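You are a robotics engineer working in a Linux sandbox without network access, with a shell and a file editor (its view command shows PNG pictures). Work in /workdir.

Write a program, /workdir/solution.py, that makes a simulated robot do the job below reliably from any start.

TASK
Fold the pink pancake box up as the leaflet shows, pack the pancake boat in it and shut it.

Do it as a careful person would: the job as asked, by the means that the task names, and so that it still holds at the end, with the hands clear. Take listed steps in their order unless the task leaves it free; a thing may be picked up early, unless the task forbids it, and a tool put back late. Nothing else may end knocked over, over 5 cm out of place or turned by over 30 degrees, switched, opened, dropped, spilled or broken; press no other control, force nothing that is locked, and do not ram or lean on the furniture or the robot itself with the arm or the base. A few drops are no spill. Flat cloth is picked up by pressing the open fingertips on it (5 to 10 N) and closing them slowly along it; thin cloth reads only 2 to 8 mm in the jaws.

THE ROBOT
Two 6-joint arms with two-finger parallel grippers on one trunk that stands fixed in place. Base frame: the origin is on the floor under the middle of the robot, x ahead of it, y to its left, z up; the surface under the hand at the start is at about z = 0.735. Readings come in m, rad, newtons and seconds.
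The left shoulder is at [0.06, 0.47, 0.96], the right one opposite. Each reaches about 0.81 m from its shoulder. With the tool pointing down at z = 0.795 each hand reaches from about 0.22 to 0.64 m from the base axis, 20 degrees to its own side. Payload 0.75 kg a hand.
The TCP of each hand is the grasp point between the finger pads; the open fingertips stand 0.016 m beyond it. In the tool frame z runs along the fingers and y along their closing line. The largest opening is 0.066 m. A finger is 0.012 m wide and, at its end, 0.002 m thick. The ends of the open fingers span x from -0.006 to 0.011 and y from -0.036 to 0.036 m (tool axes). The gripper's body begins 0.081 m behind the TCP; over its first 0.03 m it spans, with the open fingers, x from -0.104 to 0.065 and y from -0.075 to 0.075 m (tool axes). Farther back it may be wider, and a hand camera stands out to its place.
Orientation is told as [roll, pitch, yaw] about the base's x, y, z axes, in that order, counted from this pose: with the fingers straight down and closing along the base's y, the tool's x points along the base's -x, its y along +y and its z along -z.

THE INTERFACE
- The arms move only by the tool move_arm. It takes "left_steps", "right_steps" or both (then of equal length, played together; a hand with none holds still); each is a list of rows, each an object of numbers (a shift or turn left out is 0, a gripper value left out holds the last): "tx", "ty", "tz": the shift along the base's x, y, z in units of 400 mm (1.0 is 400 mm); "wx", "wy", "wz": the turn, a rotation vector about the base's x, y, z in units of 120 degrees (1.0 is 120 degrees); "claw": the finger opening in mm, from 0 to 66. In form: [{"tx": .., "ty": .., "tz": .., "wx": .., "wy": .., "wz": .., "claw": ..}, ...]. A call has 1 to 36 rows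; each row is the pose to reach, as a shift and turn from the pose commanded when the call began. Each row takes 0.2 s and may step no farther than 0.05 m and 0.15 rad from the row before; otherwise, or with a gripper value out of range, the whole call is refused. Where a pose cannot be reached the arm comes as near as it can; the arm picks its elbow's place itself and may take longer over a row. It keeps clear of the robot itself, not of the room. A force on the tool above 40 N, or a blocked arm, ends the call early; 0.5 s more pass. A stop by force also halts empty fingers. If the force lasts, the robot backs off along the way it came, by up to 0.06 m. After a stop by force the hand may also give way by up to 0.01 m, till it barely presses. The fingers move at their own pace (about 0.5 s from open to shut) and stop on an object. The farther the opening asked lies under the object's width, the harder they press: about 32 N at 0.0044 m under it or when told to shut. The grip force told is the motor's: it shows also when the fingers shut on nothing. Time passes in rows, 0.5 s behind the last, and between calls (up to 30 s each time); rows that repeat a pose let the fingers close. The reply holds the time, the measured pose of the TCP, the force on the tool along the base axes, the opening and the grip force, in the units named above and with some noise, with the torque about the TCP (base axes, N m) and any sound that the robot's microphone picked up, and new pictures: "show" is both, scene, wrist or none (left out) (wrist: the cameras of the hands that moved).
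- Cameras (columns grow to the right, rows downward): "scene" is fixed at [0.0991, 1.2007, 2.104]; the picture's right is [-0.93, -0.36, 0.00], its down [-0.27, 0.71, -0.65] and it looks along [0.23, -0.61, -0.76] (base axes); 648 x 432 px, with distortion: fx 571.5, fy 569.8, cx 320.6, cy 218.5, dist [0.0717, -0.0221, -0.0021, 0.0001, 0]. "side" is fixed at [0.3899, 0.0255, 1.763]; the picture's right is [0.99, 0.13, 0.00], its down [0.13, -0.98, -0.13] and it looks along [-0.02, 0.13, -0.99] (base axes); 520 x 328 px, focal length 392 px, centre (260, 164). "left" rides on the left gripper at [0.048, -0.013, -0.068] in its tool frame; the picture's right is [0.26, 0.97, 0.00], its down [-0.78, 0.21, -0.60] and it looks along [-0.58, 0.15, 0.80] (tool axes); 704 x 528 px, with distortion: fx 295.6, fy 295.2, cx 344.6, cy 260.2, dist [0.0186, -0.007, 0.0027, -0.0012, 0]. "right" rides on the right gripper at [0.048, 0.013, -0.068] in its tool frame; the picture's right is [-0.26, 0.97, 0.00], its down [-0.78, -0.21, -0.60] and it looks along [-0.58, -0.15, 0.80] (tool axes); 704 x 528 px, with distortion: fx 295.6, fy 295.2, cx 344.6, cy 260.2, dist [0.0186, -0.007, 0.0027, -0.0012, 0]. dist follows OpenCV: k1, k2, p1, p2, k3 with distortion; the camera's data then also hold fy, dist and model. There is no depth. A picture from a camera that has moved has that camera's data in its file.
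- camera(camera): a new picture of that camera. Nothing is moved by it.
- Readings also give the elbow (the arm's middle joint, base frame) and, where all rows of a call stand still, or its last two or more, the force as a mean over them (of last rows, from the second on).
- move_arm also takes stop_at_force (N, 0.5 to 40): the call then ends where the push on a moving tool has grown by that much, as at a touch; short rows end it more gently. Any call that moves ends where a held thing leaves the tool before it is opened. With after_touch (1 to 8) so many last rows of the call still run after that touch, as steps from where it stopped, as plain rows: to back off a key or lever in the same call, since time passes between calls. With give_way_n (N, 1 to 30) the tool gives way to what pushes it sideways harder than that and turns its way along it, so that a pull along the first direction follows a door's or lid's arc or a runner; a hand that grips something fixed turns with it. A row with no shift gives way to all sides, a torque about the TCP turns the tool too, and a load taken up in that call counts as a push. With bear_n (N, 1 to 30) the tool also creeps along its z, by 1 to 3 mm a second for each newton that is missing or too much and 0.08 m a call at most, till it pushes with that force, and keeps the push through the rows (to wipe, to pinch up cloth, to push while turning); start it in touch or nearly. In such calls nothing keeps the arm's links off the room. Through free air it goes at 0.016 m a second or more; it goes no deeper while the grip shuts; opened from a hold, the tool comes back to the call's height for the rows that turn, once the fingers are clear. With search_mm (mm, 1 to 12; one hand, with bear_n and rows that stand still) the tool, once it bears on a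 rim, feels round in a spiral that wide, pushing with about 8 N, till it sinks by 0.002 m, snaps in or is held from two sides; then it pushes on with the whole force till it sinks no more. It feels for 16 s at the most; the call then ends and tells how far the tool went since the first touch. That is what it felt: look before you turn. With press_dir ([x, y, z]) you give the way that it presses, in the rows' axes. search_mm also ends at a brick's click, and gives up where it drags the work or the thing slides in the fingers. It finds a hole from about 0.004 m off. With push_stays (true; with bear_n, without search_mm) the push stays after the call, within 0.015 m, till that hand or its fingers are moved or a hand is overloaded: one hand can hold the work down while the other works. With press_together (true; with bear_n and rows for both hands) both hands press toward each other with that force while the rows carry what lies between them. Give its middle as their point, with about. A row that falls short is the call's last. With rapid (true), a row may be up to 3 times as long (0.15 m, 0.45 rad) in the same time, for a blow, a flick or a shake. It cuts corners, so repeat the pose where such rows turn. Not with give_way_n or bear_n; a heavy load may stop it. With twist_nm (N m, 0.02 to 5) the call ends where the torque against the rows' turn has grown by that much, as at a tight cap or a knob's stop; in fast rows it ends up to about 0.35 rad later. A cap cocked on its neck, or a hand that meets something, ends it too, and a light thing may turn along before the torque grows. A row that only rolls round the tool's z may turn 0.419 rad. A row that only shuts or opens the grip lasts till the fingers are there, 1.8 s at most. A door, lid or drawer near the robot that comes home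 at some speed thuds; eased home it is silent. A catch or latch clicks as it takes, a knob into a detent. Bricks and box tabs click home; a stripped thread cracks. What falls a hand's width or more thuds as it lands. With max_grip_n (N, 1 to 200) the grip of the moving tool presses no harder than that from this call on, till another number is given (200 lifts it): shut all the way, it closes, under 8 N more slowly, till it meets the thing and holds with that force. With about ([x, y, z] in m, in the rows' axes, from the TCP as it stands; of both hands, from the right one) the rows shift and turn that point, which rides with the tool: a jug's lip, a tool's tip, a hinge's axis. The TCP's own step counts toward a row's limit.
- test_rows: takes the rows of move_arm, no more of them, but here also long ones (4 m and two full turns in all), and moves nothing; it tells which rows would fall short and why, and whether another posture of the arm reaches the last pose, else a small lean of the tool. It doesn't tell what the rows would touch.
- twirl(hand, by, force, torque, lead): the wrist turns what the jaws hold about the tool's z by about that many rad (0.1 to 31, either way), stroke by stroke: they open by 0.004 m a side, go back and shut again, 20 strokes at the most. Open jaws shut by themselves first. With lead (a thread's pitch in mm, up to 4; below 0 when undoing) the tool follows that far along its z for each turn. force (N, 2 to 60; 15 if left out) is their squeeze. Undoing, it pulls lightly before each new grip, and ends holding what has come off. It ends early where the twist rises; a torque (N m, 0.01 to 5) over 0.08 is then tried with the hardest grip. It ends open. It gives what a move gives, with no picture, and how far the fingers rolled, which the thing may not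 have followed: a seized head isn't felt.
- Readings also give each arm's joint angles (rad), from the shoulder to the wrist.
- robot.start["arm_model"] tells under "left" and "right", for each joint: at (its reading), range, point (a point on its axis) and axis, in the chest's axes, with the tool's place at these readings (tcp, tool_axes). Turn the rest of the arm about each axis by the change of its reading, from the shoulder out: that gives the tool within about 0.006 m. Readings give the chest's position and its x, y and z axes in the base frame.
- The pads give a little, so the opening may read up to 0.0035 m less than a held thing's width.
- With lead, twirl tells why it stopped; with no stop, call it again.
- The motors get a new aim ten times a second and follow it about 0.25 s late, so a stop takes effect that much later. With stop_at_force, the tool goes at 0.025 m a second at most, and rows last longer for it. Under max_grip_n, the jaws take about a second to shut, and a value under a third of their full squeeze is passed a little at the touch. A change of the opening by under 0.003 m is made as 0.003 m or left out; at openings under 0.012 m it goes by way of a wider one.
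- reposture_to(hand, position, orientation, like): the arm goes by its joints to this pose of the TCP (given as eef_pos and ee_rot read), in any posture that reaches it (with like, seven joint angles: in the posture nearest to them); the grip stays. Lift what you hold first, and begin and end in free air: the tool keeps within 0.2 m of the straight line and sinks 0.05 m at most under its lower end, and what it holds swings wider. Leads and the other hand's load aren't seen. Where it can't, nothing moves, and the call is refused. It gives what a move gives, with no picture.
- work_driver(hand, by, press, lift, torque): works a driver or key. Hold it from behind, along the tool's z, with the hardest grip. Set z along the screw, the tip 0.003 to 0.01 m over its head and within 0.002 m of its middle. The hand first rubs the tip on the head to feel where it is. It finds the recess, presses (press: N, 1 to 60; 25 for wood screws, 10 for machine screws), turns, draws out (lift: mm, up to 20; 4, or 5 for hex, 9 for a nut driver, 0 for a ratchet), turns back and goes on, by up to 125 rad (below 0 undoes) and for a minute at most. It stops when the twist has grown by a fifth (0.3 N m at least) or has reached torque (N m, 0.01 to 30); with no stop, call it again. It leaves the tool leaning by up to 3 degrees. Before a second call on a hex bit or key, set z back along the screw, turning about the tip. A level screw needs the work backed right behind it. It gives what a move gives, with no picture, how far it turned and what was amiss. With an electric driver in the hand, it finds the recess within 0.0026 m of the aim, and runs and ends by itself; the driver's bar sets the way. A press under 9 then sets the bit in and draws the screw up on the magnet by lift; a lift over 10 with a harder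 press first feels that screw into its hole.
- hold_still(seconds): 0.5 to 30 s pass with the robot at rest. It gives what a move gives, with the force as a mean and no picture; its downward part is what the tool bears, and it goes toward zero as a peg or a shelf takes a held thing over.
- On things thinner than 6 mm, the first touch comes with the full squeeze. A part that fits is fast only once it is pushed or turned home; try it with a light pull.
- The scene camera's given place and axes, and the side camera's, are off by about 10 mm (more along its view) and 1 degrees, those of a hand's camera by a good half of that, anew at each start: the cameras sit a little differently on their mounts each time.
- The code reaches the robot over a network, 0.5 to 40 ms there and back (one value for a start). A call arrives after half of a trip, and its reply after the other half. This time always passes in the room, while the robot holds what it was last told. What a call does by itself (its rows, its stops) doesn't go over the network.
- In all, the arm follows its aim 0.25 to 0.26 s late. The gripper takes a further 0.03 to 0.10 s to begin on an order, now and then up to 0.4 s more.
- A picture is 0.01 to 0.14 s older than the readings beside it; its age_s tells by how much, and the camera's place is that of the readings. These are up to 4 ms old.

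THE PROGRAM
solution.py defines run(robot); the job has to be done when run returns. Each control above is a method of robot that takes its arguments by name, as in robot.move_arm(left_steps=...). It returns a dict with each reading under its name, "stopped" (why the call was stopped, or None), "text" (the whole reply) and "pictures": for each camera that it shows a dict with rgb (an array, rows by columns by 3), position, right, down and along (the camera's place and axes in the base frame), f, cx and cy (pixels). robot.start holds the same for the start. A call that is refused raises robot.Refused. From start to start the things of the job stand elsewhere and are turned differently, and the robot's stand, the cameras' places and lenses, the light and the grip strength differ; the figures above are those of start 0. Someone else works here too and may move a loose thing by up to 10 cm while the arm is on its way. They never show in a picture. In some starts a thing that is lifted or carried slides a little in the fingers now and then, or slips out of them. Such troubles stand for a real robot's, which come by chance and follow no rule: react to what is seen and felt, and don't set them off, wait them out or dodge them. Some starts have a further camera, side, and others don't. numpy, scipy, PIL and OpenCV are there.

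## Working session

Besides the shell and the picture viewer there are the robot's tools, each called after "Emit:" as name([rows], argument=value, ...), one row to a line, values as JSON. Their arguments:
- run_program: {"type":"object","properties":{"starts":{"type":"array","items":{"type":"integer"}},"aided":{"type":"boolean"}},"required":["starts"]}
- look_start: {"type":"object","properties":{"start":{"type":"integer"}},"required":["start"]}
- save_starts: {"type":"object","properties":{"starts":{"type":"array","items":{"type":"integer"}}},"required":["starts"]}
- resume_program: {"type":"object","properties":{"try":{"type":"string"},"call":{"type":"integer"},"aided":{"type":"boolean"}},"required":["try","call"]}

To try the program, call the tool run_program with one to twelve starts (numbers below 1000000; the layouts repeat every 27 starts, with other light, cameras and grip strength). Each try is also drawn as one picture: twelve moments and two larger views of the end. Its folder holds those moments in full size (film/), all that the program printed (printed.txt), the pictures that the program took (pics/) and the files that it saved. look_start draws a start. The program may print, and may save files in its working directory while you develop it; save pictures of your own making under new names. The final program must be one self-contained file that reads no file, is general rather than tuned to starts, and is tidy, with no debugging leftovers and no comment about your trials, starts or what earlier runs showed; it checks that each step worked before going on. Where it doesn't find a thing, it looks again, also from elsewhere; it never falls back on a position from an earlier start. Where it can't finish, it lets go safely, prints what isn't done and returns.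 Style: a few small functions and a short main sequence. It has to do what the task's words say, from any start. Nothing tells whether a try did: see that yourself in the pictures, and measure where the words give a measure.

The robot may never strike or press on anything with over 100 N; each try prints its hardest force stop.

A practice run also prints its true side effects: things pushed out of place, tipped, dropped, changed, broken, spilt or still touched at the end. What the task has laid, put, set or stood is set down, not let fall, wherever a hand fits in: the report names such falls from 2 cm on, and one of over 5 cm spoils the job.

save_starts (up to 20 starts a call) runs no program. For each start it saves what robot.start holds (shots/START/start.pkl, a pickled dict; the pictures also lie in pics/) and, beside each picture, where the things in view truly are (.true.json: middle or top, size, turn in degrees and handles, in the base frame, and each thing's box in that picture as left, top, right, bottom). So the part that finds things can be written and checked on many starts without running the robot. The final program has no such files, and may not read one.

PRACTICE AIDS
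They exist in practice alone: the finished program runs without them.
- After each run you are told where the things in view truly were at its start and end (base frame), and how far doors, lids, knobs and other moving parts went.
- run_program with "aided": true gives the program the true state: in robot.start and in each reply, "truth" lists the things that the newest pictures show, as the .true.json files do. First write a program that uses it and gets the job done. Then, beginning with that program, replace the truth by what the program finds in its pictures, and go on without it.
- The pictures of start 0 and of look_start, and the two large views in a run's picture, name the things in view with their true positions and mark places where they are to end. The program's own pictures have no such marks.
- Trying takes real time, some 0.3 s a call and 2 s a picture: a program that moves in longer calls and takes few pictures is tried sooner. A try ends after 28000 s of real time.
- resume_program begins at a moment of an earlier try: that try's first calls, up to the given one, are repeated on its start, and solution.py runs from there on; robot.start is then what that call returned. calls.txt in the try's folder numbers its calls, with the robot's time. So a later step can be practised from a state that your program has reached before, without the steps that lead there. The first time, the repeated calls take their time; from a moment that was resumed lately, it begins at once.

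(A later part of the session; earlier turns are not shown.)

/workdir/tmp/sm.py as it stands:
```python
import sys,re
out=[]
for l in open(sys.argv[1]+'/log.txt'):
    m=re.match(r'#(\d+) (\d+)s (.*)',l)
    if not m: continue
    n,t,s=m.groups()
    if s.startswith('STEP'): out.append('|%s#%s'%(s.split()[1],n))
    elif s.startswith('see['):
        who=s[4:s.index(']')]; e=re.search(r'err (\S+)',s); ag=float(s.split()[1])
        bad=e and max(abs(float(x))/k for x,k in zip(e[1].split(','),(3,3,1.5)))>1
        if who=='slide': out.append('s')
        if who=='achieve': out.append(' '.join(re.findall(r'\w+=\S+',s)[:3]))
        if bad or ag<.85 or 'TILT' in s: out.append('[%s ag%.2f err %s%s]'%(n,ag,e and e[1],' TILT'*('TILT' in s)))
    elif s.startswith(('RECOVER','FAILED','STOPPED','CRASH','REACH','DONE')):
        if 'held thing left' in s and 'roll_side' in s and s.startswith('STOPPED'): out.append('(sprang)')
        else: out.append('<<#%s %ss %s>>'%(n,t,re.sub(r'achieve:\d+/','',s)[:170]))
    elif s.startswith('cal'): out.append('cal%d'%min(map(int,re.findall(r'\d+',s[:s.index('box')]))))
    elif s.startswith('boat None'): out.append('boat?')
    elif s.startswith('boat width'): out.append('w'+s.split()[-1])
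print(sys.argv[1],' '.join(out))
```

```bash
cd /workdir && ls && wc -l prog/*.py && cat mk.sh sm.sh lg.sh
```

```text
__pycache__
keep
lg.sh
lp.sh
mk.sh
pics
prog
runs
shots
sm.sh
solution.py
src
start0
tmp
  335 prog/a_core.py
  264 prog/b_see.py
  165 prog/c_move.py
  205 prog/d_fold.py
  212 prog/e_lid.py
   78 prog/f_main.py
    9 prog/x.py
  123 prog/z_dev.py
 1391 total
#!/bin/sh
# mk.sh [extra dev files in prog/]
cd /workdir/prog; cat a_core.py b_see.py c_move.py d_fold.py e_lid.py f_main.py "$@" > ../solution.py; python3 -m py_compile ../solution.py
#!/bin/sh
# sm.sh [run number]: compact summary
cd /workdir/runs; n=${1:-$(ls -d */ | tail -1 | cut -c1-3)}; for d in ${n}_*; do python3 /workdir/tmp/sm.py $d; done
#!/bin/sh
# lg.sh [grep] [run number]
cd /workdir/runs; n=${2:-$(ls -d */ | tail -1 | cut -c1-3)}; for d in ${n}_*; do echo "== $d"; grep -E "${1:-.}" $d/log.txt; done
```

```bash
cd /workdir && cat prog/a_core.py
```

```text
"""Fold the pink pancake box, pack the pancake boat in it and shut it.

Places on the box are in mm and degrees, from the middle of its floor: u toward the lid, v to the left, z up from the table.
"""
import re
from contextlib import suppress

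import cv2
import numpy as np
from scipy.ndimage import map_coordinates
from scipy.optimize import least_squares
from scipy.spatial.transform import Rotation

MM = 1e-3
UP = np.array([0.0, 0.0, 1.0])
TABLE = 0.735


class Mishap(Exception):
    """A step went wrong and may be tried again."""


class Unfinished(Exception):
    """The job cannot be finished."""


# ---------------------------------------------------------------- geometry

inv, norm = np.linalg.inv, np.linalg.norm


def unit(v):
    return v / norm(v, axis=-1, keepdims=True)


def heading(angle):
    return np.array([np.cos(np.radians(angle)), np.sin(np.radians(angle)), 0])


def rotation(vec):
    return cv2.Rodrigues(np.asarray(vec, float))[0]


def frame(R=np.eye(3), p=(0, 0, 0)):
    T = np.eye(4)
    T[:3, :3], T[:3, 3] = R, p
    return T


def twist(x):
    return frame(rotation(x[:3]), x[3:6])


def hinge(axis, point, angle):
    R = rotation(np.multiply(axis, angle))
    return frame(R, point - R @ point)


def about(axis, point, angle):
    return hinge(axis, np.array(point) * MM, np.radians(angle))


def shift(u=0, v=0, z=0):
    return frame(p=np.array([u, v, z]) * MM)


def flat(u, v, yaw=0):
    return shift(u, v) @ about(UP, (0, 0, 0), yaw)


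def yaw_of(pose):
    return np.degrees(np.arctan2(-pose[0, 1], pose[1, 1]))


def apply(T, points):
    return np.asarray(points) @ T[:3, :3].T + T[:3, 3]


def gap(A, B):
    """Shift and turn that lead from pose A to pose B."""
    return B[:3, 3] - A[:3, 3], Rotation.from_matrix(B[:3, :3] @ A[:3, :3].T).as_rotvec()


def near(A, B, distance, angle):
    move, turn = gap(A, B)
    return norm(move) < distance * MM and norm(turn) < np.radians(angle)


def blend(A, B, k):
    move, turn = gap(A, B)
    return frame(rotation(turn * k) @ A[:3, :3], A[:3, 3] + move * k)


def raised(pose, height):
    return shift(z=height) @ pose


def lifted(pose, height):
    return raised(pose, max(0, height - pose[2, 3] / MM))


# ---------------------------------------------------------------- arms

DOWN = np.diag([-1.0, 1.0, -1.0])
TIP = np.array([3.4, 0.0, 16.0]) * MM                       # between the fingertips, in the tool's frame
JOINTS = [0, 1, 3, 4, 5, 6]
SLACK = np.array([1, 1.2, 1.5, 4, 3, 6]) * MM               # per joint, rad: changes too small to chase,
DROOP = np.array([0, -14.7, -8.7, 0, 0, 0]) * MM            # sag under the arm's weight,
DEAD_BAND = np.array([3.1, 11.8, 8.2, 2.2, 3, 2.8]) * MM    # and lag from friction
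STIFFNESS = np.array([70, 240, 230, 30, 100, 10])           # N m / rad


def hand(u, v, z, spin=0, lean=0, toward=0):
    """Fingertip pose: the wrist leans toward the heading `toward`."""
    R = rotation(np.radians(lean) * heading(toward + 90)) @ rotation(np.radians(spin) * UP) @ DOWN
    return frame(R, np.array([u, v, z]) * MM)


def mirrored(arm, u, v, z, spin=0, lean=0, toward=0):
    """A pose given for the left hand, or its mirror image for the right one."""
    return hand(u, arm.side * v, z, arm.side * spin, lean, arm.side * toward)


def finger(pose, side, claw):
    """Hand pose that puts the inner edge of one fingertip (side +1 or -1 along the tool's y) at `pose`."""
    return pose @ shift(v=-side * claw / 2)


def at(pose, push=(0, 0, 0), claw=None):
    """A waypoint: the pose, the force to push with there, and the opening (as before if left out)."""
    return pose if isinstance(pose, tuple) else (pose, np.array(push, float), claw)


class Arm:
    """One arm, with a model of its soft joints. Poses are those of the point between the fingertips."""

    def __init__(self, name, start):
        model, chest, picture = start["arm_model"][name], np.array(start["chest position"]), start["pictures"][name]
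        self.name, self.side = name, 1 if name == "left" else -1
        self.axes = unit(np.array(model["axis"])[JOINTS])
        self.points = np.array(model["point"])[JOINTS] + chest
        self.limits = np.array(model["range"])[JOINTS]
        self.q0 = np.array(model["at"])[JOINTS]
        R = Rotation.from_matrix(np.transpose(model["tool_axes"])).as_matrix()
        self.tip0 = frame(R, model["tcp"] + chest + R @ TIP)
        self.base, self.zero = frame(p=-TABLE * UP), np.zeros(6)
        self.read(start)
        R = Rotation.from_matrix(np.transpose([picture["right"], picture["down"], picture["along"]])).as_matrix()
        self.mount = inv(self.chain(self.q)[0]) @ frame(R, picture["position"])
        self.balance = white_balance(picture["rgb"])
        self.aim, self.trim, self.claw, self.holding = self.q, np.zeros(6), 66, False
        self.relax()

    def relax(self):
        self.goal, self.way, self.push = self.pose(), np.zeros(6), np.zeros(3)

    def chain(self, q):
        """Fingertip pose and Jacobian at these joint angles."""
        T, axes, points = np.eye(4), [], []
        for axis, point, angle in zip(self.axes, self.points, q - self.q0):
            axes.append(T[:3, :3] @ axis)
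            points.append(apply(T, point))
            T = T @ hinge(axis, point, angle)
        T = T @ self.tip0
        return T, np.hstack([np.cross(axes, T[:3, 3] - points), axes]).T

    def solve(self, goal, q):
        for _ in range(40):
            T, J = self.chain(q)
            miss = np.concatenate(gap(T, goal))
            if np.abs(miss).max() < 1e-5:
                return q
            step = np.linalg.solve(J.T @ J + 1e-6 * np.eye(6), J.T @ miss)
            q = q + step / max(1, np.abs(step).max() / 0.3)
        return None

    def read(self, reply):
        R = Rotation.from_euler("xyz", reply[self.name + "_ee_rot"]).as_matrix() @ DOWN
        q = np.array(reply[self.name + "_joint angles"])[JOINTS]
        exact = self.solve(frame(R, reply[self.name + "_eef_pos"] + R @ TIP), q)
        self.q = q if exact is None else exact
        self.width = reply[self.name + "_width"] / MM

    def pose(self):
        return self.base @ self.chain(self.q + self.zero)[0]

    def reaches(self, pose):
        """Whether the elbow stays bent and the shoulder clear of its stop."""
        wrist = apply(inv(self.base) @ pose, [0, 0, -0.216]) - self.points[1]
        return np.arccos(min(1, norm(wrist) / 0.606)) + min(0, np.arcsin(unit(wrist)[2])) > np.radians(12.3)

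    def joints(self, goal, start):
        q = self.solve(inv(self.base) @ goal, start + self.zero)
        if q is None or np.any(np.abs(q - self.zero - self.limits.mean(1)) > np.ptp(self.limits, axis=1) / 2 - 0.03):
            raise Mishap(f"the {self.name} hand cannot reach {goal[:3, 3].round(3)}")
        return q - self.zero

    def lag(self, q):
        """How far the aim must lead the joints to hold them at q with the wanted push."""
        T, J = self.chain(q)
        lever = J[2] + np.cross(J[3:].T, -0.16 * T[:3, 2])[:, 2]
        load = np.array([1, lever[1] / -0.4, lever[2] / -0.265, 1, 1, 1])
        return load * (DROOP + DEAD_BAND * self.way) + J[:3].T @ self.push / STIFFNESS

    def trace(self, waypoints, speed):
        """Rows through waypoints, at most `speed` mm apart and easing into the last."""
        path = [(self.goal, self.push, self.claw)]
        for left, point in enumerate(waypoints, 1 - len(waypoints)):
            (A, a, c), (B, b, d) = path[-1], at(point)
            d = c if d is None else d
            move, turn = map(norm, gap(A, B))
            count = np.ceil(max(move / MM / speed, turn / min(0.1, 0.012 * speed), norm(b - a) / 4, abs(d - c) / 20, 1e-6))
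            steps = np.arange(1, count + 1)
            if left == 0 and move / count > 6 * MM:
                steps = np.r_[steps[:-1], count - 0.4, count - 0.12, count]
            path += [(blend(A, B, k), a + (b - a) * k, c + (d - c) * k) for k in steps / count]
        return path[1:]

    def follows(self, waypoints):
        """Whether the joints can follow the waypoints without the wrist going straight."""
        chain = [self.q]
        try:
            for pose, _, _ in self.trace(waypoints, 25):
                chain.append(self.joints(pose, chain[-1]))
        except Mishap:
            return False
        return min(q[4] for q in chain) > min(0.17, self.q[4] - 0.03)

    def lead(self, path):
        """Joint aims and openings that follow a path of (pose, push, claw)."""
        chain = [self.joints(self.goal, self.q) if self.push.any() else self.q]
        for pose, _, _ in path:
            chain.append(self.joints(pose, chain[-1]))
        q, aims = chain[0], []
        for last, wanted, (self.goal, self.push, self.claw) in zip(chain, chain[1:], path):
            moving = np.abs(wanted - q) > SLACK
            self.way = np.where(moving, np.sign(wanted - q), self.way)
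            self.trim = self.trim * np.exp(-np.abs(wanted - last) / 0.1)
            q = np.where(moving, wanted, q)
            aims.append((wanted + self.lag(wanted) + self.trim, self.claw))
        return aims

    def learn(self, before):
        """Trim the aims by how far the joints really trail them."""
        surprise = self.aim - self.q - self.lag(self.q) - self.trim
        telling = ((self.q - before) * self.way > MM) | (surprise * self.way > 0)
        self.trim = np.clip(self.trim + 0.8 * surprise * telling, -0.015, 0.015)

    def rows(self, aims):
        tcp = frame(p=-TIP)
        first, rows = self.chain(self.aim)[0] @ tcp, []
        for aim, claw in aims:
            move, turn = gap(first, self.chain(aim)[0] @ tcp)
            values = np.r_[move / 0.4, turn / np.radians(120), np.clip(claw, 0, 66)]
            rows.append(dict(zip(("tx", "ty", "tz", "wx", "wy", "wz", "claw"), values.tolist())))
        return rows


class Rig:
    """Both arms, and what is known of the box: its pose and the angles of the creases that have been worked."""

    def __init__(self, robot):
        self.robot, self.clicks = robot, 0
        self.arms = self.left, self.right = Arm("left", robot.start), Arm("right", robot.start)
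        self.box, self.angles = np.eye(4), {}

    def other(self, arm):
        return self.right if arm is self.left else self.left

    def note(self, reply):
        self.clicks += reply["text"].count("click")
        for arm in self.arms:
            arm.read(reply)
        return reply["stopped"] or next((key for key in reply if "out of reach" in key), None)

    def sync(self, arm):
        """Order the arm to where it is, so that later shifts count from a known aim."""
        for _ in range(3):
            arm.aim = arm.q + DROOP
            tcp = arm.chain(arm.aim)[0] @ frame(p=-TIP)
            turn = Rotation.from_matrix(tcp[:3, :3] @ DOWN).as_euler("xyz")
            if not self.note(self.robot.reposture_to(hand=arm.name, position=tcp[:3, 3].tolist(), orientation=turn.tolist(), like=np.insert(arm.aim, 2, 0).tolist())):
                return

    def play(self, aims, **options):
        """Send joint aims, 36 rows a call."""
        while aims:
            count = min(36, max(map(len, aims.values())))
            part = {arm: (a + a[-1:] * count)[:count] for arm, a in aims.items()}
            stop = self.note(self.robot.move_arm(**{arm.name + "_steps": arm.rows(a) for arm, a in part.items()}, **options))
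            if stop:
                aims = self.after_stop(stop, aims)
                continue
            for arm in part:
                arm.aim = part[arm][-1][0]
            aims = {arm: a[count:] for arm, a in aims.items() if a[count:]}

    def after_stop(self, stop, aims):
        """A stop drops both arms' aims. Gives the rows left, if card only sprang out of fingers that were not to hold it."""
        aims = {arm: aims.get(arm, [(arm.aim, arm.claw)]) for arm in self.arms}
        sprung = re.search(r"row (\d+) \((\w+) hand\): the held thing left", stop)
        for arm in self.arms:
            self.sync(arm)
        if sprung and not getattr(self, sprung[2]).holding:
            aims = {arm: a[min(int(sprung[1]), len(a)) - 1:] for arm, a in aims.items()}
            return {arm: [((arm.aim + a[0][0]) / 2, a[0][1])] + a for arm, a in aims.items()}
        for arm in self.arms:
            arm.relax()
        raise Mishap(stop)

    def move(self, paths, speed=25, free=True):
        """Lead hands through waypoints; `free` tells that they end touching nothing."""
        before = {arm: arm.q for arm in paths}
        self.play({arm: arm.lead(arm.trace(waypoints, speed)) for arm, waypoints in paths.items()})
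        for arm in paths:
            arm.holding &= arm.claw == 0
            if free and not arm.push.any():
                arm.learn(before[arm])

    def settle(self, arm):
        """Creep until the fingertips are where they should be."""
        for _ in range(3):
            if not near(arm.pose(), arm.goal, 1.2, 10):
                self.move({arm: [arm.goal]})

    def grip(self, arm, claw, **options):
        arm.claw, arm.holding = claw, arm.holding and claw == 0
        self.play({arm: [(arm.aim, claw)] * 3}, **options)

    def wait(self, seconds):
        self.note(self.robot.hold_still(seconds=seconds))

    def look(self, arm):
        return View(self.robot.camera(camera=arm.name)["pictures"][arm.name], arm)
```

```bash
cd /workdir && cat prog/b_see.py
```

```text
# ---------------------------------------------------------------- the box's shape

CARD = 3.0


def symmetric(points):
    return points + [(u, -v) for u, v in points[::-1]]


def panel_table():
    """The blank's panels: the one each hangs on, a point of its crease, the heading it reaches to, and its outline."""
    table = {"floor": (None, (0, 0), 0, symmetric([(-59, 98.2), (59, 98.2)])),
             "front": ("floor", (-59, 0), 180, symmetric([(-107, 4), (-116.8, 10.5), (-116.8, 95), (-59, 95)])),
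             "back": ("floor", (59, 0), 0, symmetric([(59, 95), (117.1, 95)])),
             "lid": ("back", (117.1, 0), 0, symmetric([(117.1, 86.9), (231.8, 86.9)])),
             "tuck": ("lid", (231.8, 0), 0, symmetric([(231.8, 82.5), (260, 82.5), (272, 79.4), (280.4, 71), (283.5, 59.5)]))}
    ear = [(61.5, 95), (61.5, 145), (65, 149.5), (99, 149.5), (113, 124), (115, 95)]
    wing = [(120, 86.9), (121, 96), (128, 107), (142, 119), (168, 135.5), (207.5, 135.5), (225, 86.9)]
    for side, s in (("left ", 1), ("right ", -1)):
        for name, parent, outline in (("front ear", "front", [(-u, v) for u, v in ear]), ("back ear", "back", ear), ("wing", "lid", wing),
                                      ("wall", "floor", [(-60, 98.2), (-60, 156.3), (60, 156.3), (60, 98.2)]),
                                      ("rim", side + "wall", [(-58, 156.3), (-58, 163.1), (58, 163.1), (58, 156.3)]),
                                      ("lining", side + "rim", [(-56, 163.1), (-53, 219.5), (53, 219.5), (56, 163.1)])):
            table[side + name] = (parent, (0, s * outline[0][1]), s * 90, [(u, s * v) for u, v in outline])
    return table


def dense(outline):
    """An outline as points about 12 mm apart, in m."""
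    corners = np.array([(u, v, 0) for u, v in outline])
    return np.concatenate([np.linspace(a, b, 1 + int(norm(b - a) / 12), endpoint=False) for a, b in zip(corners, np.roll(corners, -1, 0))]) * MM


PANELS = {name: (parent, np.cross(heading(out), UP), (*point, CARD / 2), dense(outline)) for name, (parent, point, out, outline) in panel_table().items()}
LID = ("lid", "tuck", "left wing", "right wing")            # the creases that stay loose once the tray is locked
CUT = [[(-116.8, 10.5), (-116.8, 95)], [(-115, 95), (-113, 124), (-99, 149.5), (-65, 149.5)],
       [(-56, 163), (-53, 218.5), (-43, 218.5)], [(-19, 218.5), (19, 218.5)], [(43, 218.5), (53, 218.5), (56, 163)],
       [(65, 149.5), (99, 149.5), (113, 124), (114.5, 104)], [(128, 107), (142, 119), (168, 135.5), (207.5, 135.5), (225, 87)],
       [(233, 82.5), (260, 82.5), (272, 79.4), (280.4, 71), (283.5, 59.5), (283.5, 0)],
       [(20, 89), (42, 89)], [(-42, 89), (-20, 89)], [(42, 93.5), (20, 93.5)], [(-20, 93.5), (-42, 93.5)]]


def panel_poses(box, angles):
    poses = {None: box}
    for name, (parent, axis, point, _) in PANELS.items():
        poses[name] = poses[parent] @ about(axis, point, angles[name]) if name in angles else poses[parent]
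    return {name: poses[name] for name in PANELS}


def blank_edges():
    """Points on the flat blank's cut edges, each with the way along the edge and the way out of the card."""
    rows = []
    for line in CUT:
        for a, b in zip(np.array(line[:-1]), np.array(line[1:])):
            n, t = max(1, int(norm(b - a) / 6)), unit(b - a)
            for k in range(n):
                u, v = a + (b - a) * (k + 0.5) / n
                rows += [[[u, s * v, CARD], [t[0], s * t[1], 0], [-t[1], s * t[0], 0]] for s in (1, -1)]
    return np.array(rows) * MM


def finger_edges(width):
    """The same for the fingers as their camera sees them, about the point between the tips."""
    rows, w = [], width / 2 - 0.2
    for s in (1, -1):
        for k in np.linspace(4, 35, 10):
            rows.append([[4.9 + 0.202 * k, s * (w + 2.3 + 0.433 * k), -k], [0.202, s * 0.433, -1], [1, s, 0]])
            rows.append([[-4.9 - 0.359 * k, s * (w + 0.099 * k), -k], [-0.359, s * 0.099, -1], [-1, -s, 0]])
        rows += [[[x, s * w, 0], [1, 0, 0], [0, -s, 1]] for x in np.linspace(-3, 3, 6)]
    return np.array(rows) * MM


# ---------------------------------------------------------------- seeing

WOOD = np.array([1.33, 1.0, 0.63])


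def white_balance(rgb):
    """Gains that give the table top its usual colour."""
    pixels = cv2.blur(rgb, (5, 5)).reshape(-1, 3) + 1.0
    pixels = pixels[pixels[:, 0] > np.percentile(pixels[:, 0], 45)]
    ratios = pixels / pixels[:, 1:2]
    return (WOOD / np.median(ratios[ratios[:, 2] < np.percentile(ratios[:, 2], 35)], 0)).astype(np.float32)


def ramp(x, low, high):
    return np.clip((x - low) / (high - low), 0, 1)


class View:
    """A hand camera's picture without lens distortion and colour cast. Dark grey may hide the box, so it tells nothing."""

    def __init__(self, picture, arm):
        self.K = np.array([[picture["f"], 0, picture["cx"]], [0, picture.get("fy", picture["f"]), picture["cy"]], [0, 0, 1]])
        straight = cv2.undistort(picture["rgb"], self.K, np.array(picture.get("dist", np.zeros(5)), float))
        self.rgb = cv2.GaussianBlur(straight.astype(np.float32), (0, 0), 0.8) * arm.balance + 1
        self.camera, self.q, self.width = arm.pose() @ arm.mount, arm.q, arm.width
        r, g, b = cv2.split(self.rgb)
        coloured = ramp(r / g, 1.12, 1.2) * ramp(r, 55, 75)
        self.known = np.maximum(coloured, ramp(g, 115, 140))
        self.pink = coloured * ramp(b / g, 0.72, 0.84)
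        near_card, near_ground = (cv2.dilate(np.uint8(share > 0.6), np.ones((15, 15))) for share in (self.pink, self.known - self.pink))
        self.border = near_card * near_ground

    def pixels(self, points):
        """Where points of the camera's frame show."""
        return (points @ self.K.T)[..., :2] / np.maximum(points[..., 2:], MM)

    def silhouette(self, poses):
        mask, seen_from = np.zeros(self.pink.shape, np.uint8), inv(self.camera)
        for name, pose in poses.items():
            T = seen_from @ pose
            points = apply(T, PANELS[name][3] + (T[:3, 2] @ T[:3, 3] < 0) * CARD * MM * UP)
            points = points[points[:, 2] > 25 * MM]
            if len(points) > 2:
                cv2.fillPoly(mask, [np.int32(self.pixels(points) * 16)], 1, shift=4)
        return mask

    def misfit(self, poses, size):
        """Card that is expected but not seen (+) or seen but not expected (-), in squares of `size` pixels.

        In the smallest squares only the card's border counts, so that pink things behind it do not pull."""
        wrong = (self.known * self.silhouette(poses) - self.pink) * (self.border if size < 8 else 1)
        return cv2.GaussianBlur(cv2.resize(wrong, None, fx=1 / size, fy=1 / size, interpolation=cv2.INTER_AREA), (3, 3), 0).ravel()


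def align(views, model, spread, sizes=(16, 16, 16, 8, 8, 4, 4, 4, 4)):
    """The unknowns (mm and degrees, each within about `spread` of zero) with which the model's panels best cover what is pink."""
    def misfit(x):
        poses = model(x)
        return np.concatenate([view.misfit(poses, size) for view in views])
    x, prior = np.zeros(len(spread)), np.diag(np.power(spread, -2.0))
    for size in sizes:
        J = np.stack([(misfit(x + d) - misfit(x - d)) * 2 / size for d in np.eye(len(x)) * size / 4], 1)
        x -= np.linalg.solve(J.T @ J * size / 3 + prior, J.T @ misfit(x) * size / 3 + prior @ x)
    return x


def agreement(views, box, angles):
    """The share of the box's silhouette that is pink."""
    poses = panel_poses(box, angles)
    masks = [view.silhouette(poses) for view in views]
    return sum(np.sum(m * v.pink) for m, v in zip(masks, views)) / max(10000, sum(np.sum(m * v.known) for m, v in zip(masks, views)))


def search_box(views, angles):
    """The place on the table at which most of the box looks pink."""
    points = np.concatenate([apply(pose, 0.7 * PANELS[name][3][::4] + 0.3 * PANELS[name][3].mean(0)) for name, pose in panel_poses(np.eye(4), angles).items()])
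    places = [flat(x, y, yaw) for x in range(200, 540, 20) for y in range(-240, 440, 20) for yaw in range(-90, 91, 10)]
    score = np.zeros(len(places))
    for view in views:
        votes, seen_from = 2 * view.pink - view.known, inv(view.camera)
        for k, place in enumerate(places):
            column, row = view.pixels(apply(seen_from @ place, points)).T
            score[k] += map_coordinates(votes, [row, column], order=0).sum()
    return places[score.argmax()]


def fit_box(views, box, angles, worked=()):
    """The box's pose and angles that agree best with the pictures; those of the creases just `worked` may be far off."""
    def unpack(x):
        return box @ flat(*x[:3]), {**angles, **{name: angles[name] + change for name, change in zip(loose, x[3:])}}
    loose = [name for name in angles if name in LID or "lid" not in angles]
    spread = [20, 20, 10] + [25 if name in worked else 4 for name in loose]
    return unpack(align(views, lambda x: panel_poses(*unpack(x)), spread))


def measure(views, box, before, expected):
    """The box's pose and angles after a step that may have brought creases to the `expected` angles, or not."""
    def cost(box, angles):
        poses = panel_poses(box, angles)
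        return sum(np.sum(view.misfit(poses, 8) ** 2) for view in views) + 0.1 * sum(abs(angles[name] - expected[name]) for name in expected)

    def fit(start):
        place, angles = fit_box(views, box, start, expected)
        for name in expected:
            angles = min([angles] + [{**angles, name: expected[name] + change} for change in range(-110, 61, 10)], key=lambda a: cost(place, a))
        return fit_box(views, place, angles, expected)
    starts = [{**before, **expected}] + [{**dict.fromkeys(expected, 0), **before}] * bool(expected)
    return min(map(fit, starts), key=lambda found: cost(*found))


def spot_boat(view, floor=0):
    """The boat's pose from its row of three cream blobs on orange pancakes, or None. It stands `floor` mm over the table."""
    x, y = np.meshgrid(np.arange(200, 760), np.arange(-520, 420), indexing="ij")
    plan = view.pixels(apply(inv(view.camera), np.stack([x, y, np.full(x.shape, floor + 33)], -1) * MM))
    r, g, b = cv2.split(cv2.remap(view.rgb, plan.astype(np.float32), None, cv2.INTER_LINEAR) + 1)
    orange = cv2.blur(np.float32((r > 1.37 * g) & (b < 0.75 * g)), (33, 33))
    _, _, stats, middles = cv2.connectedComponentsWithStats(np.uint8((b > 0.78 * g) & (r < 1.25 * g) & (g > 80)))
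    blobs = [m[::-1] + (200, -520) for m, s in zip(middles, stats) if 130 < s[4] < 600 and orange[int(m[1]), int(m[0])] > 0.35]
    for a in blobs:
        for c in blobs:
            middle = (a + c) / 2
            if a[1] < c[1] and 78 < norm(c - a) < 102 and any(norm(blob - middle) < 5 for blob in blobs):
                return flat(*middle, np.degrees(np.arctan2(*(c - a)[::-1])))
    return None


def match_edges(view, camera, edges, reach, contrast):
    """Search across each expected edge; gives the edge points that show, their pixels and normals."""
    points = edges[:, 0]
    spot, ahead, outside = (view.pixels(apply(inv(camera), p)) for p in (points, points + edges[:, 1], points + edges[:, 2]))
    normal = unit((ahead - spot)[:, ::-1] * (1, -1) + 1e-9)
    normal *= np.sign(np.sum(normal * (outside - spot), 1))[:, None]
    offsets = np.arange(-reach - 3, reach + 3.1, 0.5)
    line = spot[:, None] + normal[:, None] * offsets[:, None]
    colours = np.stack([map_coordinates(view.rgb[..., k], [line[..., 1], line[..., 0]], order=1, cval=np.nan) for k in range(3)], -1)
    slope = np.abs(colours[:, 5:-7] - colours[:, 7:-5]).max(-1)
    score = np.nan_to_num(slope * (contrast(colours[:, :-12], colours[:, 12:]) > 15))
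    best, rows = np.clip(score.argmax(1), 1, score.shape[1] - 2), np.arange(len(points))
    a, b, c = (slope[rows, best + k] for k in (-1, 0, 1))
    offset = offsets[6:-6][best] + np.clip(0.25 * (a - c) / np.minimum(a - 2 * b + c, -1e-6), -0.5, 0.5)
    seen = (score[rows, best] > 4) & np.isfinite(offset)
    return points[seen], (spot + normal * offset[:, None])[seen], normal[seen]


def card_step(inside, outside):
    r, g, b = np.moveaxis(inside, -1, 0)
    return (b - outside[..., 2]) * (b > 0.8 * g) * (r > 1.1 * g) * (r > 72) * (outside[..., 0] > 62)


def finger_step(inside, outside):
    return (outside[..., 0] - inside[..., 0]) * (inside.max(-1) < 122)


def edge_misfit(view, camera, match):
    points, pixels, normals = match
    return np.sum((view.pixels(apply(inv(camera), points)) - pixels) * normals, 1)


class Calibration:
    """Finds an arm's place, joint zeros and camera seat from pictures of the flat blank and the fingers."""
    SPREAD = np.r_[[0.03] * 2, 0.1, [0.03] * 3, [0.002, 0.01, 0.01, 0.03, 0.03, 0.04], [0.008] * 3, [0.005] * 3]

    def __init__(self, arm, box):
        self.arm, self.box, self.base, self.mount = arm, box, inv(box) @ arm.base, arm.mount
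        self.x, self.views = np.r_[np.zeros(6), arm.zero, np.zeros(6)], []

    def unpack(self, x):
        return twist(x[:6]) @ self.base, x[6:12], self.mount @ twist(x[12:])

    def cost(self, x, scale):
        base, zero, mount = self.unpack(x)
        parts = [(edge_misfit(view, base @ self.arm.chain(view.q + zero)[0] @ mount, card), edge_misfit(view, mount, fingers)) for view, card, fingers in self.views]
        r = np.concatenate(sum(parts, ())) / scale
        return np.r_[np.sign(r) * np.sqrt(np.log1p(r * r)) * 0.5, x / self.SPREAD]

    def add(self, view):
        """Take in a picture; gives how many edge points of it agree with the others."""
        def blank(x):
            return view.camera @ twist(np.r_[np.radians(x[:3]), x[3:] * MM]) @ inv(view.camera) @ self.box
        camera = inv(blank(align([view], lambda x: panel_poses(blank(x), {}), [4, 4, 4, 20, 20, 20], (32,) * 4 + (16, 16, 8, 8, 4)))) @ view.camera
        arm, edges = self.arm, blank_edges()
        self.views.append(None)
        for reach, scale in ((20, 20), (10, 4), (5, 1), (3, 0.5)):
            self.views[-1] = view, match_edges(view, camera, edges, min(reach, 6), card_step), match_edges(view, arm.mount, finger_edges(view.width), reach, finger_step)
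            self.x = least_squares(self.cost, self.x, x_scale=self.SPREAD, max_nfev=12, args=(scale,)).x
            base, arm.zero, arm.mount = self.unpack(self.x)
            arm.base = self.box @ base
            camera = inv(self.box) @ arm.pose() @ arm.mount
        arm.goal = arm.pose()
        return np.sum(np.abs(edge_misfit(view, camera, self.views[-1][1])) < 1)
```

```bash
cd /workdir && cat prog/c_move.py
```

```text
# ---------------------------------------------------------------- getting about

FLAT_PLACE, TRAY_PLACE = flat(298, 0), flat(372, 0)


def route(arm, pose, claw, height=85):
    """Waypoints over the walls to a pose; the hand turns at that end of the way which is farther out."""
    A, B = lifted(arm.goal, height), lifted(pose, height)
    spot = max(A, B, key=lambda T: arm.side * T[1, 3])[:3, 3]
    for via in [[]] * int(near(A, B, 2000, 125)) + [[mirrored(arm, 0, 0, 0, 0, lean, toward)] for lean, toward in ((20, 90), (5, 90), (20, 30))]:
        way = [A] + [frame(T[:3, :3], spot) for T in (A, *via, B)] + [at(B, claw=claw), pose]
        if arm.follows(way):
            return way
    raise Mishap(f"the {arm.name} hand finds no way to {pose[:3, 3].round(3)}")


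def travel(rig, arm, pose, claw, height=85):
    """Go to a pose given in the box's frame."""
    rig.move({arm: route(arm, rig.box @ pose, claw, height)})
    rig.settle(arm)


def placed(rig, waypoints):
    return [(rig.box @ pose, rig.box[:3, :3] @ push, claw) for pose, push, claw in map(at, waypoints)]


def work(rig, arm, waypoints, speed):
    """Work on the card with one hand while the other, if it holds the card, braces against its pushes."""
    path, other = arm.trace(placed(rig, waypoints), speed), rig.other(arm)
    aims = {arm: arm.lead(path)}
    if other.push.any() and (other.push[:2].any() or any(push[:2].any() for _, push, _ in path)):
        aims[other] = other.lead([(other.goal, np.r_[-0.7 * push[:2], other.push[2]], other.claw) for _, push, _ in path])
    rig.play(aims)


def both(rig, waypoints, speed):
    """Lead the hands along mirrored ways, so that their pushes on the box cancel."""
    rig.move({arm: placed(rig, waypoints(arm)) for arm in rig.arms}, speed, free=False)


def hold(rig, arm, pose, force=16, claw=0, height=85):
    """Pin the card to the table."""
    travel(rig, arm, raised(pose, 6), claw, height)
    rig.move({arm: placed(rig, [pose, at(pose, -force * UP)])}, 4)


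def check_pinch(arm):
    if not 1 < arm.width < 15:
        raise Mishap(f"the {arm.name} hand missed the card")
    arm.holding = True


def pinch(rig, arm, pose, claw, height=85):
    """Slide the open fingers over the card's edge and shut them on its faces."""
    travel(rig, arm, pose @ shift(z=-45), claw, height)
    work(rig, arm, [pose], 10)
    rig.grip(arm, 0)
    check_pinch(arm)


def bring_back(rig, arm):
    """Slide the box back to its place with the hand that pinches it."""
    if not near(rig.box, TRAY_PLACE, 8, 3):
        rig.move({arm: [TRAY_PLACE @ inv(rig.box) @ arm.goal]}, 8, free=False)
        rig.box = TRAY_PLACE


def let_go(rig, arm, claw=36, back=50):
    """Stop pushing, open, and draw the fingers back along themselves."""
    rig.move({arm: [arm.goal, at(arm.goal, claw=claw), arm.goal, arm.goal @ shift(z=-back)]}, 12, free=False)


def leave(rig, arm, height=85):
    rig.move({arm: [arm.goal, lifted(arm.goal, height)]}, free=False)


# ---------------------------------------------------------------- keeping track of the box

LOOKOUT = (-15, 150, 150, -90, 20, 90)
CALIBRATION_VIEWS = [(20, 120, 150, 0, 20, 130), (0, 130, 90, -60, 25, 90), (20, 122, 110, -110, 10, 60), (-30, 150, 60, -40, 35, 100),
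                     (30, 120, 100, 10, 35, 60), (-20, 110, 130, -20, 25, 170), (60, 120, 110, -125, 30, 110), (10, 124, 70, -70, 0, 0)]


def beside(box, arm, view):
    """A pose for looking, as near the box as the arm gets with ease."""
    x, y = box[:2, 3] / MM
    return flat(np.clip(x, 300, 360), arm.side * np.clip(arm.side * y, -45, 230)) @ mirrored(arm, *view)


def free_arms(rig):
    return [arm for arm in rig.arms if not arm.push.any()]


def find_box(rig):
    """Search the table for the box, from where the hands are and then from other places."""
    for y in (None, 0, 200, -150):
        if y is not None:
            rig.move({arm: route(arm, beside(flat(320, y), arm, (0, 150, 250, -45, 15, 110)), 66, 250) for arm in free_arms(rig)})
        views = [rig.look(arm) for arm in free_arms(rig)]
        box, angles = fit_box(views, search_box(views, rig.angles), rig.angles)
        if agreement(views, box, angles) > 0.75:
            rig.box = box
            return
    raise Unfinished("the box is not to be seen")


def inspect(rig, expected=()):
    """Look at the box with the free hands and measure its pose and folds; `expected` holds the angles just worked for."""
    for _ in range(2):
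        rig.move({arm: route(arm, beside(rig.box, arm, LOOKOUT), 66) for arm in free_arms(rig)})
        views = [rig.look(arm) for arm in free_arms(rig)]
        box, angles = measure(views, rig.box, rig.angles, dict(expected))
        if agreement(views, box, angles) > 0.75:
            rig.box, rig.angles = box, angles
            return
        find_box(rig)
    raise Unfinished("the box does not look as it should")


def calibrate(rig):
    """Tie both arms to the flat blank; gives how many pictures agreed, for the arm with fewer."""
    fits, counts = [Calibration(arm, rig.box) for arm in rig.arms], []
    rig.move({arm: route(arm, beside(rig.box, arm, CALIBRATION_VIEWS[0]), 66, 150) for arm in rig.arms})
    for view in CALIBRATION_VIEWS:
        rig.move({arm: [beside(rig.box, arm, view)] for arm in rig.arms})
        counts.append([fit.add(rig.look(fit.arm)) for fit in fits])
    as_read = [inv(arm.base) @ rig.box for arm in rig.arms]
    rig.box = flat(*np.mean([[*T[:2, 3] / MM, yaw_of(T)] for T in as_read], 0))
    for arm, T in zip(rig.arms, as_read):
        arm.base = rig.box @ inv(T)
        arm.goal = arm.pose()
    return np.sum(np.array(counts) > 30, 0).min()


def drag(rig, goal):
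    """Press a fingertip of each hand on the flat card and slide it to a place."""
    def touch(arm, box, spot):
        x, y, _ = box[:3, 3] / MM + box[:3, :3] @ (spot[0], arm.side * spot[1], 0)
        return mirrored(arm, x, arm.side * y, 4, 0, 28, np.interp(x, [320, 450], [90, 125]))
    ways = {}
    for arm in rig.arms:
        for spot in ((0, 125), (40, 125), (-40, 125), (-20, 195), (-40, 210), (40, 70), (-35, 70)):
            way = [touch(arm, blend(rig.box, goal, k), spot) for k in np.linspace(0, 1, 8)]
            if all(arm.reaches(pose) and pose[0, 3] > 0.25 for pose in way):
                ways.setdefault(arm, way)
    if not ways:
        raise Unfinished("the box is out of reach")
    rig.move({arm: route(arm, raised(way[0], 6), 0) for arm, way in ways.items()})
    press, paths = -6 * UP, {}
    for arm, way in ways.items():
        pull = press + 2.7 * unit(gap(way[0], way[-1])[0])
        paths[arm] = [way[0], at(way[0], press), *(at(pose, pull) for pose in way), at(way[-1], press), way[-1], raised(way[-1], 4)]
    rig.move(paths, 8, free=False)


def slide(rig, goal):
    for _ in range(9):
        if near(rig.box, goal, 6, 2.5):
            return
        move, turn = map(norm, gap(rig.box, goal))
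        drag(rig, blend(rig.box, goal, min(1 + 3 * MM / (move + 0.125 * turn), 0.14 / move)))
        inspect(rig)
    raise Unfinished("the blank does not slide to where both hands reach it")
```

```bash
cd /workdir && cat prog/d_fold.py
```

```text
# ---------------------------------------------------------------- folding the tray

class Crease:
    """A level crease through (u, v); its flap reaches `length` toward the heading `out`. Stiffness is in N m / rad."""

    def __init__(self, u, v, out, length, stiffness, claw=50, spin=0, lean=25, skew=0):
        self.point, self.out, self.length, self.stiffness = np.array([u, v, 1.0]), out, length, stiffness
        self.claw, self.spin, self.lean, self.toward = claw, spin, lean, out + skew

    def along(self, angle):
        return heading(self.out) * np.cos(np.radians(angle)) + UP * np.sin(np.radians(angle))

    def spring(self, radius, angle):
        """The force that holds the flap at this angle."""
        return self.stiffness / MM * min(np.radians(angle), 0.42 * np.radians(angle) + 0.1) / radius * self.along(angle + 90)

    def pad(self, radius, angle, lean, claw=None):
        """Pose with the tip of the outer finger on the flap."""
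        pose = hand(*(self.point + radius * self.along(angle)), self.spin, lean, self.toward)
        return finger(pose, np.sign(pose[:3, 1] @ self.along(0)), claw or self.claw)

    def under(self, radius, angle, push=(0, 0, 0)):
        """Waypoint with that finger behind the flap; the other one closes up as the flap goes over."""
        claw = np.interp(angle, [60, 130], [self.claw, 24])
        return at(self.pad(radius, angle, self.lean + angle / 12, claw), push, claw)


def prise(rig, arm, crease):
    """Bear on a flat flap's cut edge with one fingertip and lift it until the crease takes a set."""
    def edge(off, angle):
        return crease.pad(crease.length + off, angle, 5)

    def bear(angle):
        return at(edge(-1, angle), -8 * crease.along(angle) + min(1.5, angle / 12) * crease.along(angle + 90))
    travel(rig, arm, raised(edge(5, 0), 6), crease.claw)
    touch = [at(raised(edge(5, 0), -1), -3 * UP), at(raised(edge(-1, 0), -1), -2 * UP - 3 * crease.along(0))]
    work(rig, arm, touch + [bear(a) for a in range(0, 43, 3)] + [bear(42)] * 5, 2)
    work(rig, arm, [edge(1, 42), edge(9, 37)], 4)


def overfold(rig, arm, crease, top):
    """With a finger under a flap, lay it over and hold it there, so that it springs back to upright."""
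    def bend(angle):
        depth, ahead = np.interp(angle, [30, 90], [18, 11]), np.interp(angle, [30, 80], [32, 0])
        return crease.under(crease.length - depth, angle, crease.spring(crease.length - 11, angle + ahead))
    work(rig, arm, [bend(a) for a in range(20, 129, 12)], 6)
    work(rig, arm, [bend(a) for a in np.linspace(132, top, 6)], 2)
    rig.wait(8)
    work(rig, arm, [crease.under(crease.length - 11, a) for a in range(top - 15, 60, -15)] + [crease.under(crease.length + 20, 65)], 10)


def fold_back_ear(rig, arm):
    other, ear = rig.other(arm), Crease(82, 95 * arm.side, 90 * arm.side, 54.5, 0.06)
    hold(rig, other, finger(hand(82, -68 * arm.side, 3.3), arm.side, 56), claw=56)
    if rig.angles.get(arm.name + " back ear", 0) < 12:
        prise(rig, arm, ear)
    travel(rig, arm, ear.pad(65.5, 20, 26), ear.claw)
    work(rig, arm, [ear.under(60.5, 5), ear.under(49.5, 6)], 6)
    overfold(rig, arm, ear, 166)
    leave(rig, other)


def bend_back(rig, arm):
    """Take the back wall by its standing ear and crease it, so that it stays off the table."""
    def grip(angle):
        return about([0, -1, 0], [59, 0, 1.5], angle) @ mirrored(arm, 89, 95, 36.5, 0, 28, 0)
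    other, wall = rig.other(arm), Crease(59, 0, 0, 58, 0.5)
    hold(rig, other, mirrored(other, -10, 30, 4, 0, 30, 90))
    travel(rig, arm, shift(v=-7 * arm.side) @ grip(0), 50)
    work(rig, arm, [at(grip(0), claw=20)], 4)
    rig.grip(arm, 0)
    check_pinch(arm)
    work(rig, arm, [at(grip(a), 0.9 * norm(wall.spring(46, a + 12)) * wall.along(a + 140)) for a in range(10, 83, 8)], 5)
    rig.wait(8)
    work(rig, arm, [grip(a) for a in (72, 60, 48)], 6)
    let_go(rig, arm, 30, 45)
    leave(rig, other)


def fold_front(rig, arm):
    """Rock the blank on its back crease, slip a finger under the front wall, pin the floor and lay the wall over."""
    def press(u, z):
        return mirrored(other, u, 15, z, 90, 25, 100)

    def rocker(change):
        return press(*(back.point + 48 * back.along(rig.angles["back"] + change) + 2.5 * UP)[::2])
    other, back = rig.other(arm), Crease(59, 0, 0, 58, 0.5)
    front = Crease(-59, 45 * arm.side, 180, 57.8, 0.36, claw=64, spin=-90 * arm.side, lean=22, skew=-25 * arm.side)
    travel(rig, arm, front.pad(64, 14, 12), front.claw)
    if rig.angles.get("front", 0) < 25:
        travel(rig, other, rocker(20), 0)
        work(rig, other, [rocker(-13)], 4)
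        work(rig, arm, [front.pad(55, 17, 18), front.under(43, 15)], 4)
        work(rig, other, [rocker(10), press(22, 35)], 8)
    hold(rig, other, press(22, 4), 19, 0, min(85, other.goal[2, 3] / MM))
    overfold(rig, arm, front, 153)
    leave(rig, other)


def fold_front_ear(rig, arm):
    """Hold the front wall leaning out, lead its ear round with one finger and squeeze it against the wall."""
    def peg(angle, claw):
        u, v, _ = (-59, 95, 0) + 32 * heading(90 - angle)
        return at(about([0, 1, 0], [-59, 0, 1.5], -7) @ mirrored(arm, u - claw / 2, v - 4, 34, -90, np.interp(angle, [-60, 90], [10, 28]), 90), claw=claw)
    other = rig.other(arm)
    grip = mirrored(other, -59, 52, 32, -90, 28, 90)
    pinch(rig, other, grip, 36)
    bring_back(rig, other)
    work(rig, other, [at(about([0, 1, 0], [-59, 0, 1.5], -8) @ grip, -10 * UP)], 3)
    inspect(rig, {"front": 82})
    travel(rig, arm, peg(-95, 0)[0], 0)
    work(rig, arm, [peg(a, np.clip(a + 30, 0, 48)) for a in range(-80, 121, 20)], 6)
    work(rig, arm, [peg(135, 30), peg(150, 20), peg(165, 10)], 3)
    rig.wait(7)
    work(rig, arm, [peg(150, 24), peg(120, 44), peg(95, 50), peg(65, 50)], 8)
    leave(rig, arm)
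    let_go(rig, other)


def hold_back(rig, arm):
    """Take the back wall by its ear, stand it up and bear down on it."""
    def grip(angle):
        return about([0, -1, 0], [59, 0, 1.5], angle - 90) @ mirrored(arm, 19, 95, 31.5, -180, 40, 180)
    rest = rig.angles["back"]
    travel(rig, arm, shift(v=-5 * arm.side) @ grip(rest), 50, 95)
    work(rig, arm, [at(grip(rest), claw=20)], 4)
    rig.grip(arm, 0)
    check_pinch(arm)
    bring_back(rig, arm)
    work(rig, arm, [at(grip(a), -np.interp(a, [30, 60, 90], [4, 13, 17]) * UP) for a in np.linspace(rest, 90, 9)], 4)


def upright(arm, v, z, lean=0, claw=0):
    """Waypoint for the side wall with the inner fingertip at (v, z); the hand leans away from the lid."""
    pose = about([0, 1, 0], [-25, 0, z], -14) @ mirrored(arm, -25, v, z, 0, lean, 90)
    return at(finger(pose, -arm.side, claw), claw=claw)


def hold_side(rig, arm):
    """Pinch a finished side wall and bear down on it."""
    pose = upright(arm, 95, 25)[0]
    pinch(rig, arm, pose, 30, 70)
    bring_back(rig, arm)
    work(rig, arm, [at(pose, -15 * UP)], 3)


def lift_side(rig, arm):
    """Prise up the flap's end, reach under it and bend the whole flap off the table."""
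    side = Crease(-10, 98.2 * arm.side, 90 * arm.side, 120, 0.13)
    prise(rig, arm, Crease(-10, 160 * arm.side, 90 * arm.side, 58.5, 0.06))
    arc = [at(side.pad(np.interp(a, [0, 60], [110, 92]), a, 35), side.spring(100, a)) for a in range(8, 65, 8)]
    work(rig, arm, [side.pad(135, 8, 30), side.pad(128, 2, 30), side.pad(110, 2, 30), *arc], 6)
    rig.wait(3)
    work(rig, arm, [side.pad(95, 45, 35), side.pad(100, 25, 35), side.pad(150, 20, 35)], 10)


ROLL = [(175, 66, 50, 66), (150, 78, 55, 66), (125, 90, 55, 66), (98, 95, 55, 66), (75, 97, 55, 66), (58, 88, 50, 66),
        (50, 72, 38, 63.5), (48, 60, 26, 58), (54, 48, 12, 47), (61, 38, 3, 39), (66, 27, 0, 34), (68, 20, 0, 32), (71, 14, 0, 29)]


def roll_side(rig, arm):
    """Stand the outer wall up, roll the inner wall down over the ears and ease its tabs into the slots."""
    travel(rig, arm, upright(arm, 215, 66, 50, 66)[0], 66)
    work(rig, arm, [upright(arm, *step) for step in ROLL], 5)
    work(rig, arm, [upright(arm, 82, 14, 0, 18), upright(arm, 88, 14, 0, 12)], 3)
    rig.grip(arm, 0)
    work(rig, arm, [at(upright(arm, 94, 14)[0], -4 * UP)], 2)
    rig.grip(arm, 0, max_grip_n=7)
    rig.wait(1)
    rig.grip(arm, 14, max_grip_n=200)
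    let_go(rig, arm, 24, 58)


def press_tabs(rig, arm):
    top = upright(arm, 92.5, 61)[0]
    travel(rig, arm, raised(top, 7), 0, 70)
    work(rig, arm, [at(top, -15 * UP)], 2)
    work(rig, arm, [top, raised(top, 15)], 5)


def side_angles(arm, wall, rim, lining):
    return {arm.name + " wall": wall, arm.name + " rim": rim, arm.name + " lining": lining}


def fold_side(rig, arm):
    other = rig.other(arm)
    if rig.angles.get(other.name + " wall", 0) > 75:
        hold_side(rig, other)
    else:
        hold_back(rig, other)
    inspect(rig, {"back": 90})
    if rig.angles.get(arm.name + " wall", 0) < 15:
        lift_side(rig, arm)
        inspect(rig, side_angles(arm, 25, 4, 14))
    if min(rig.angles[arm.name + " wall"] - 15, rig.angles["back"] - 80) < 0:
        raise Mishap(f"the {arm.name} flap or the back wall is not raised")
    clicks = rig.clicks
    roll_side(rig, arm)
    press_tabs(rig, arm)
    if rig.clicks == clicks:
        raise Mishap(f"the {arm.name} tabs did not click")
    let_go(rig, other, 30, 42)
    rig.angles.update({"front": 90, arm.name + " front ear": 90, arm.name + " back ear": 90})
```

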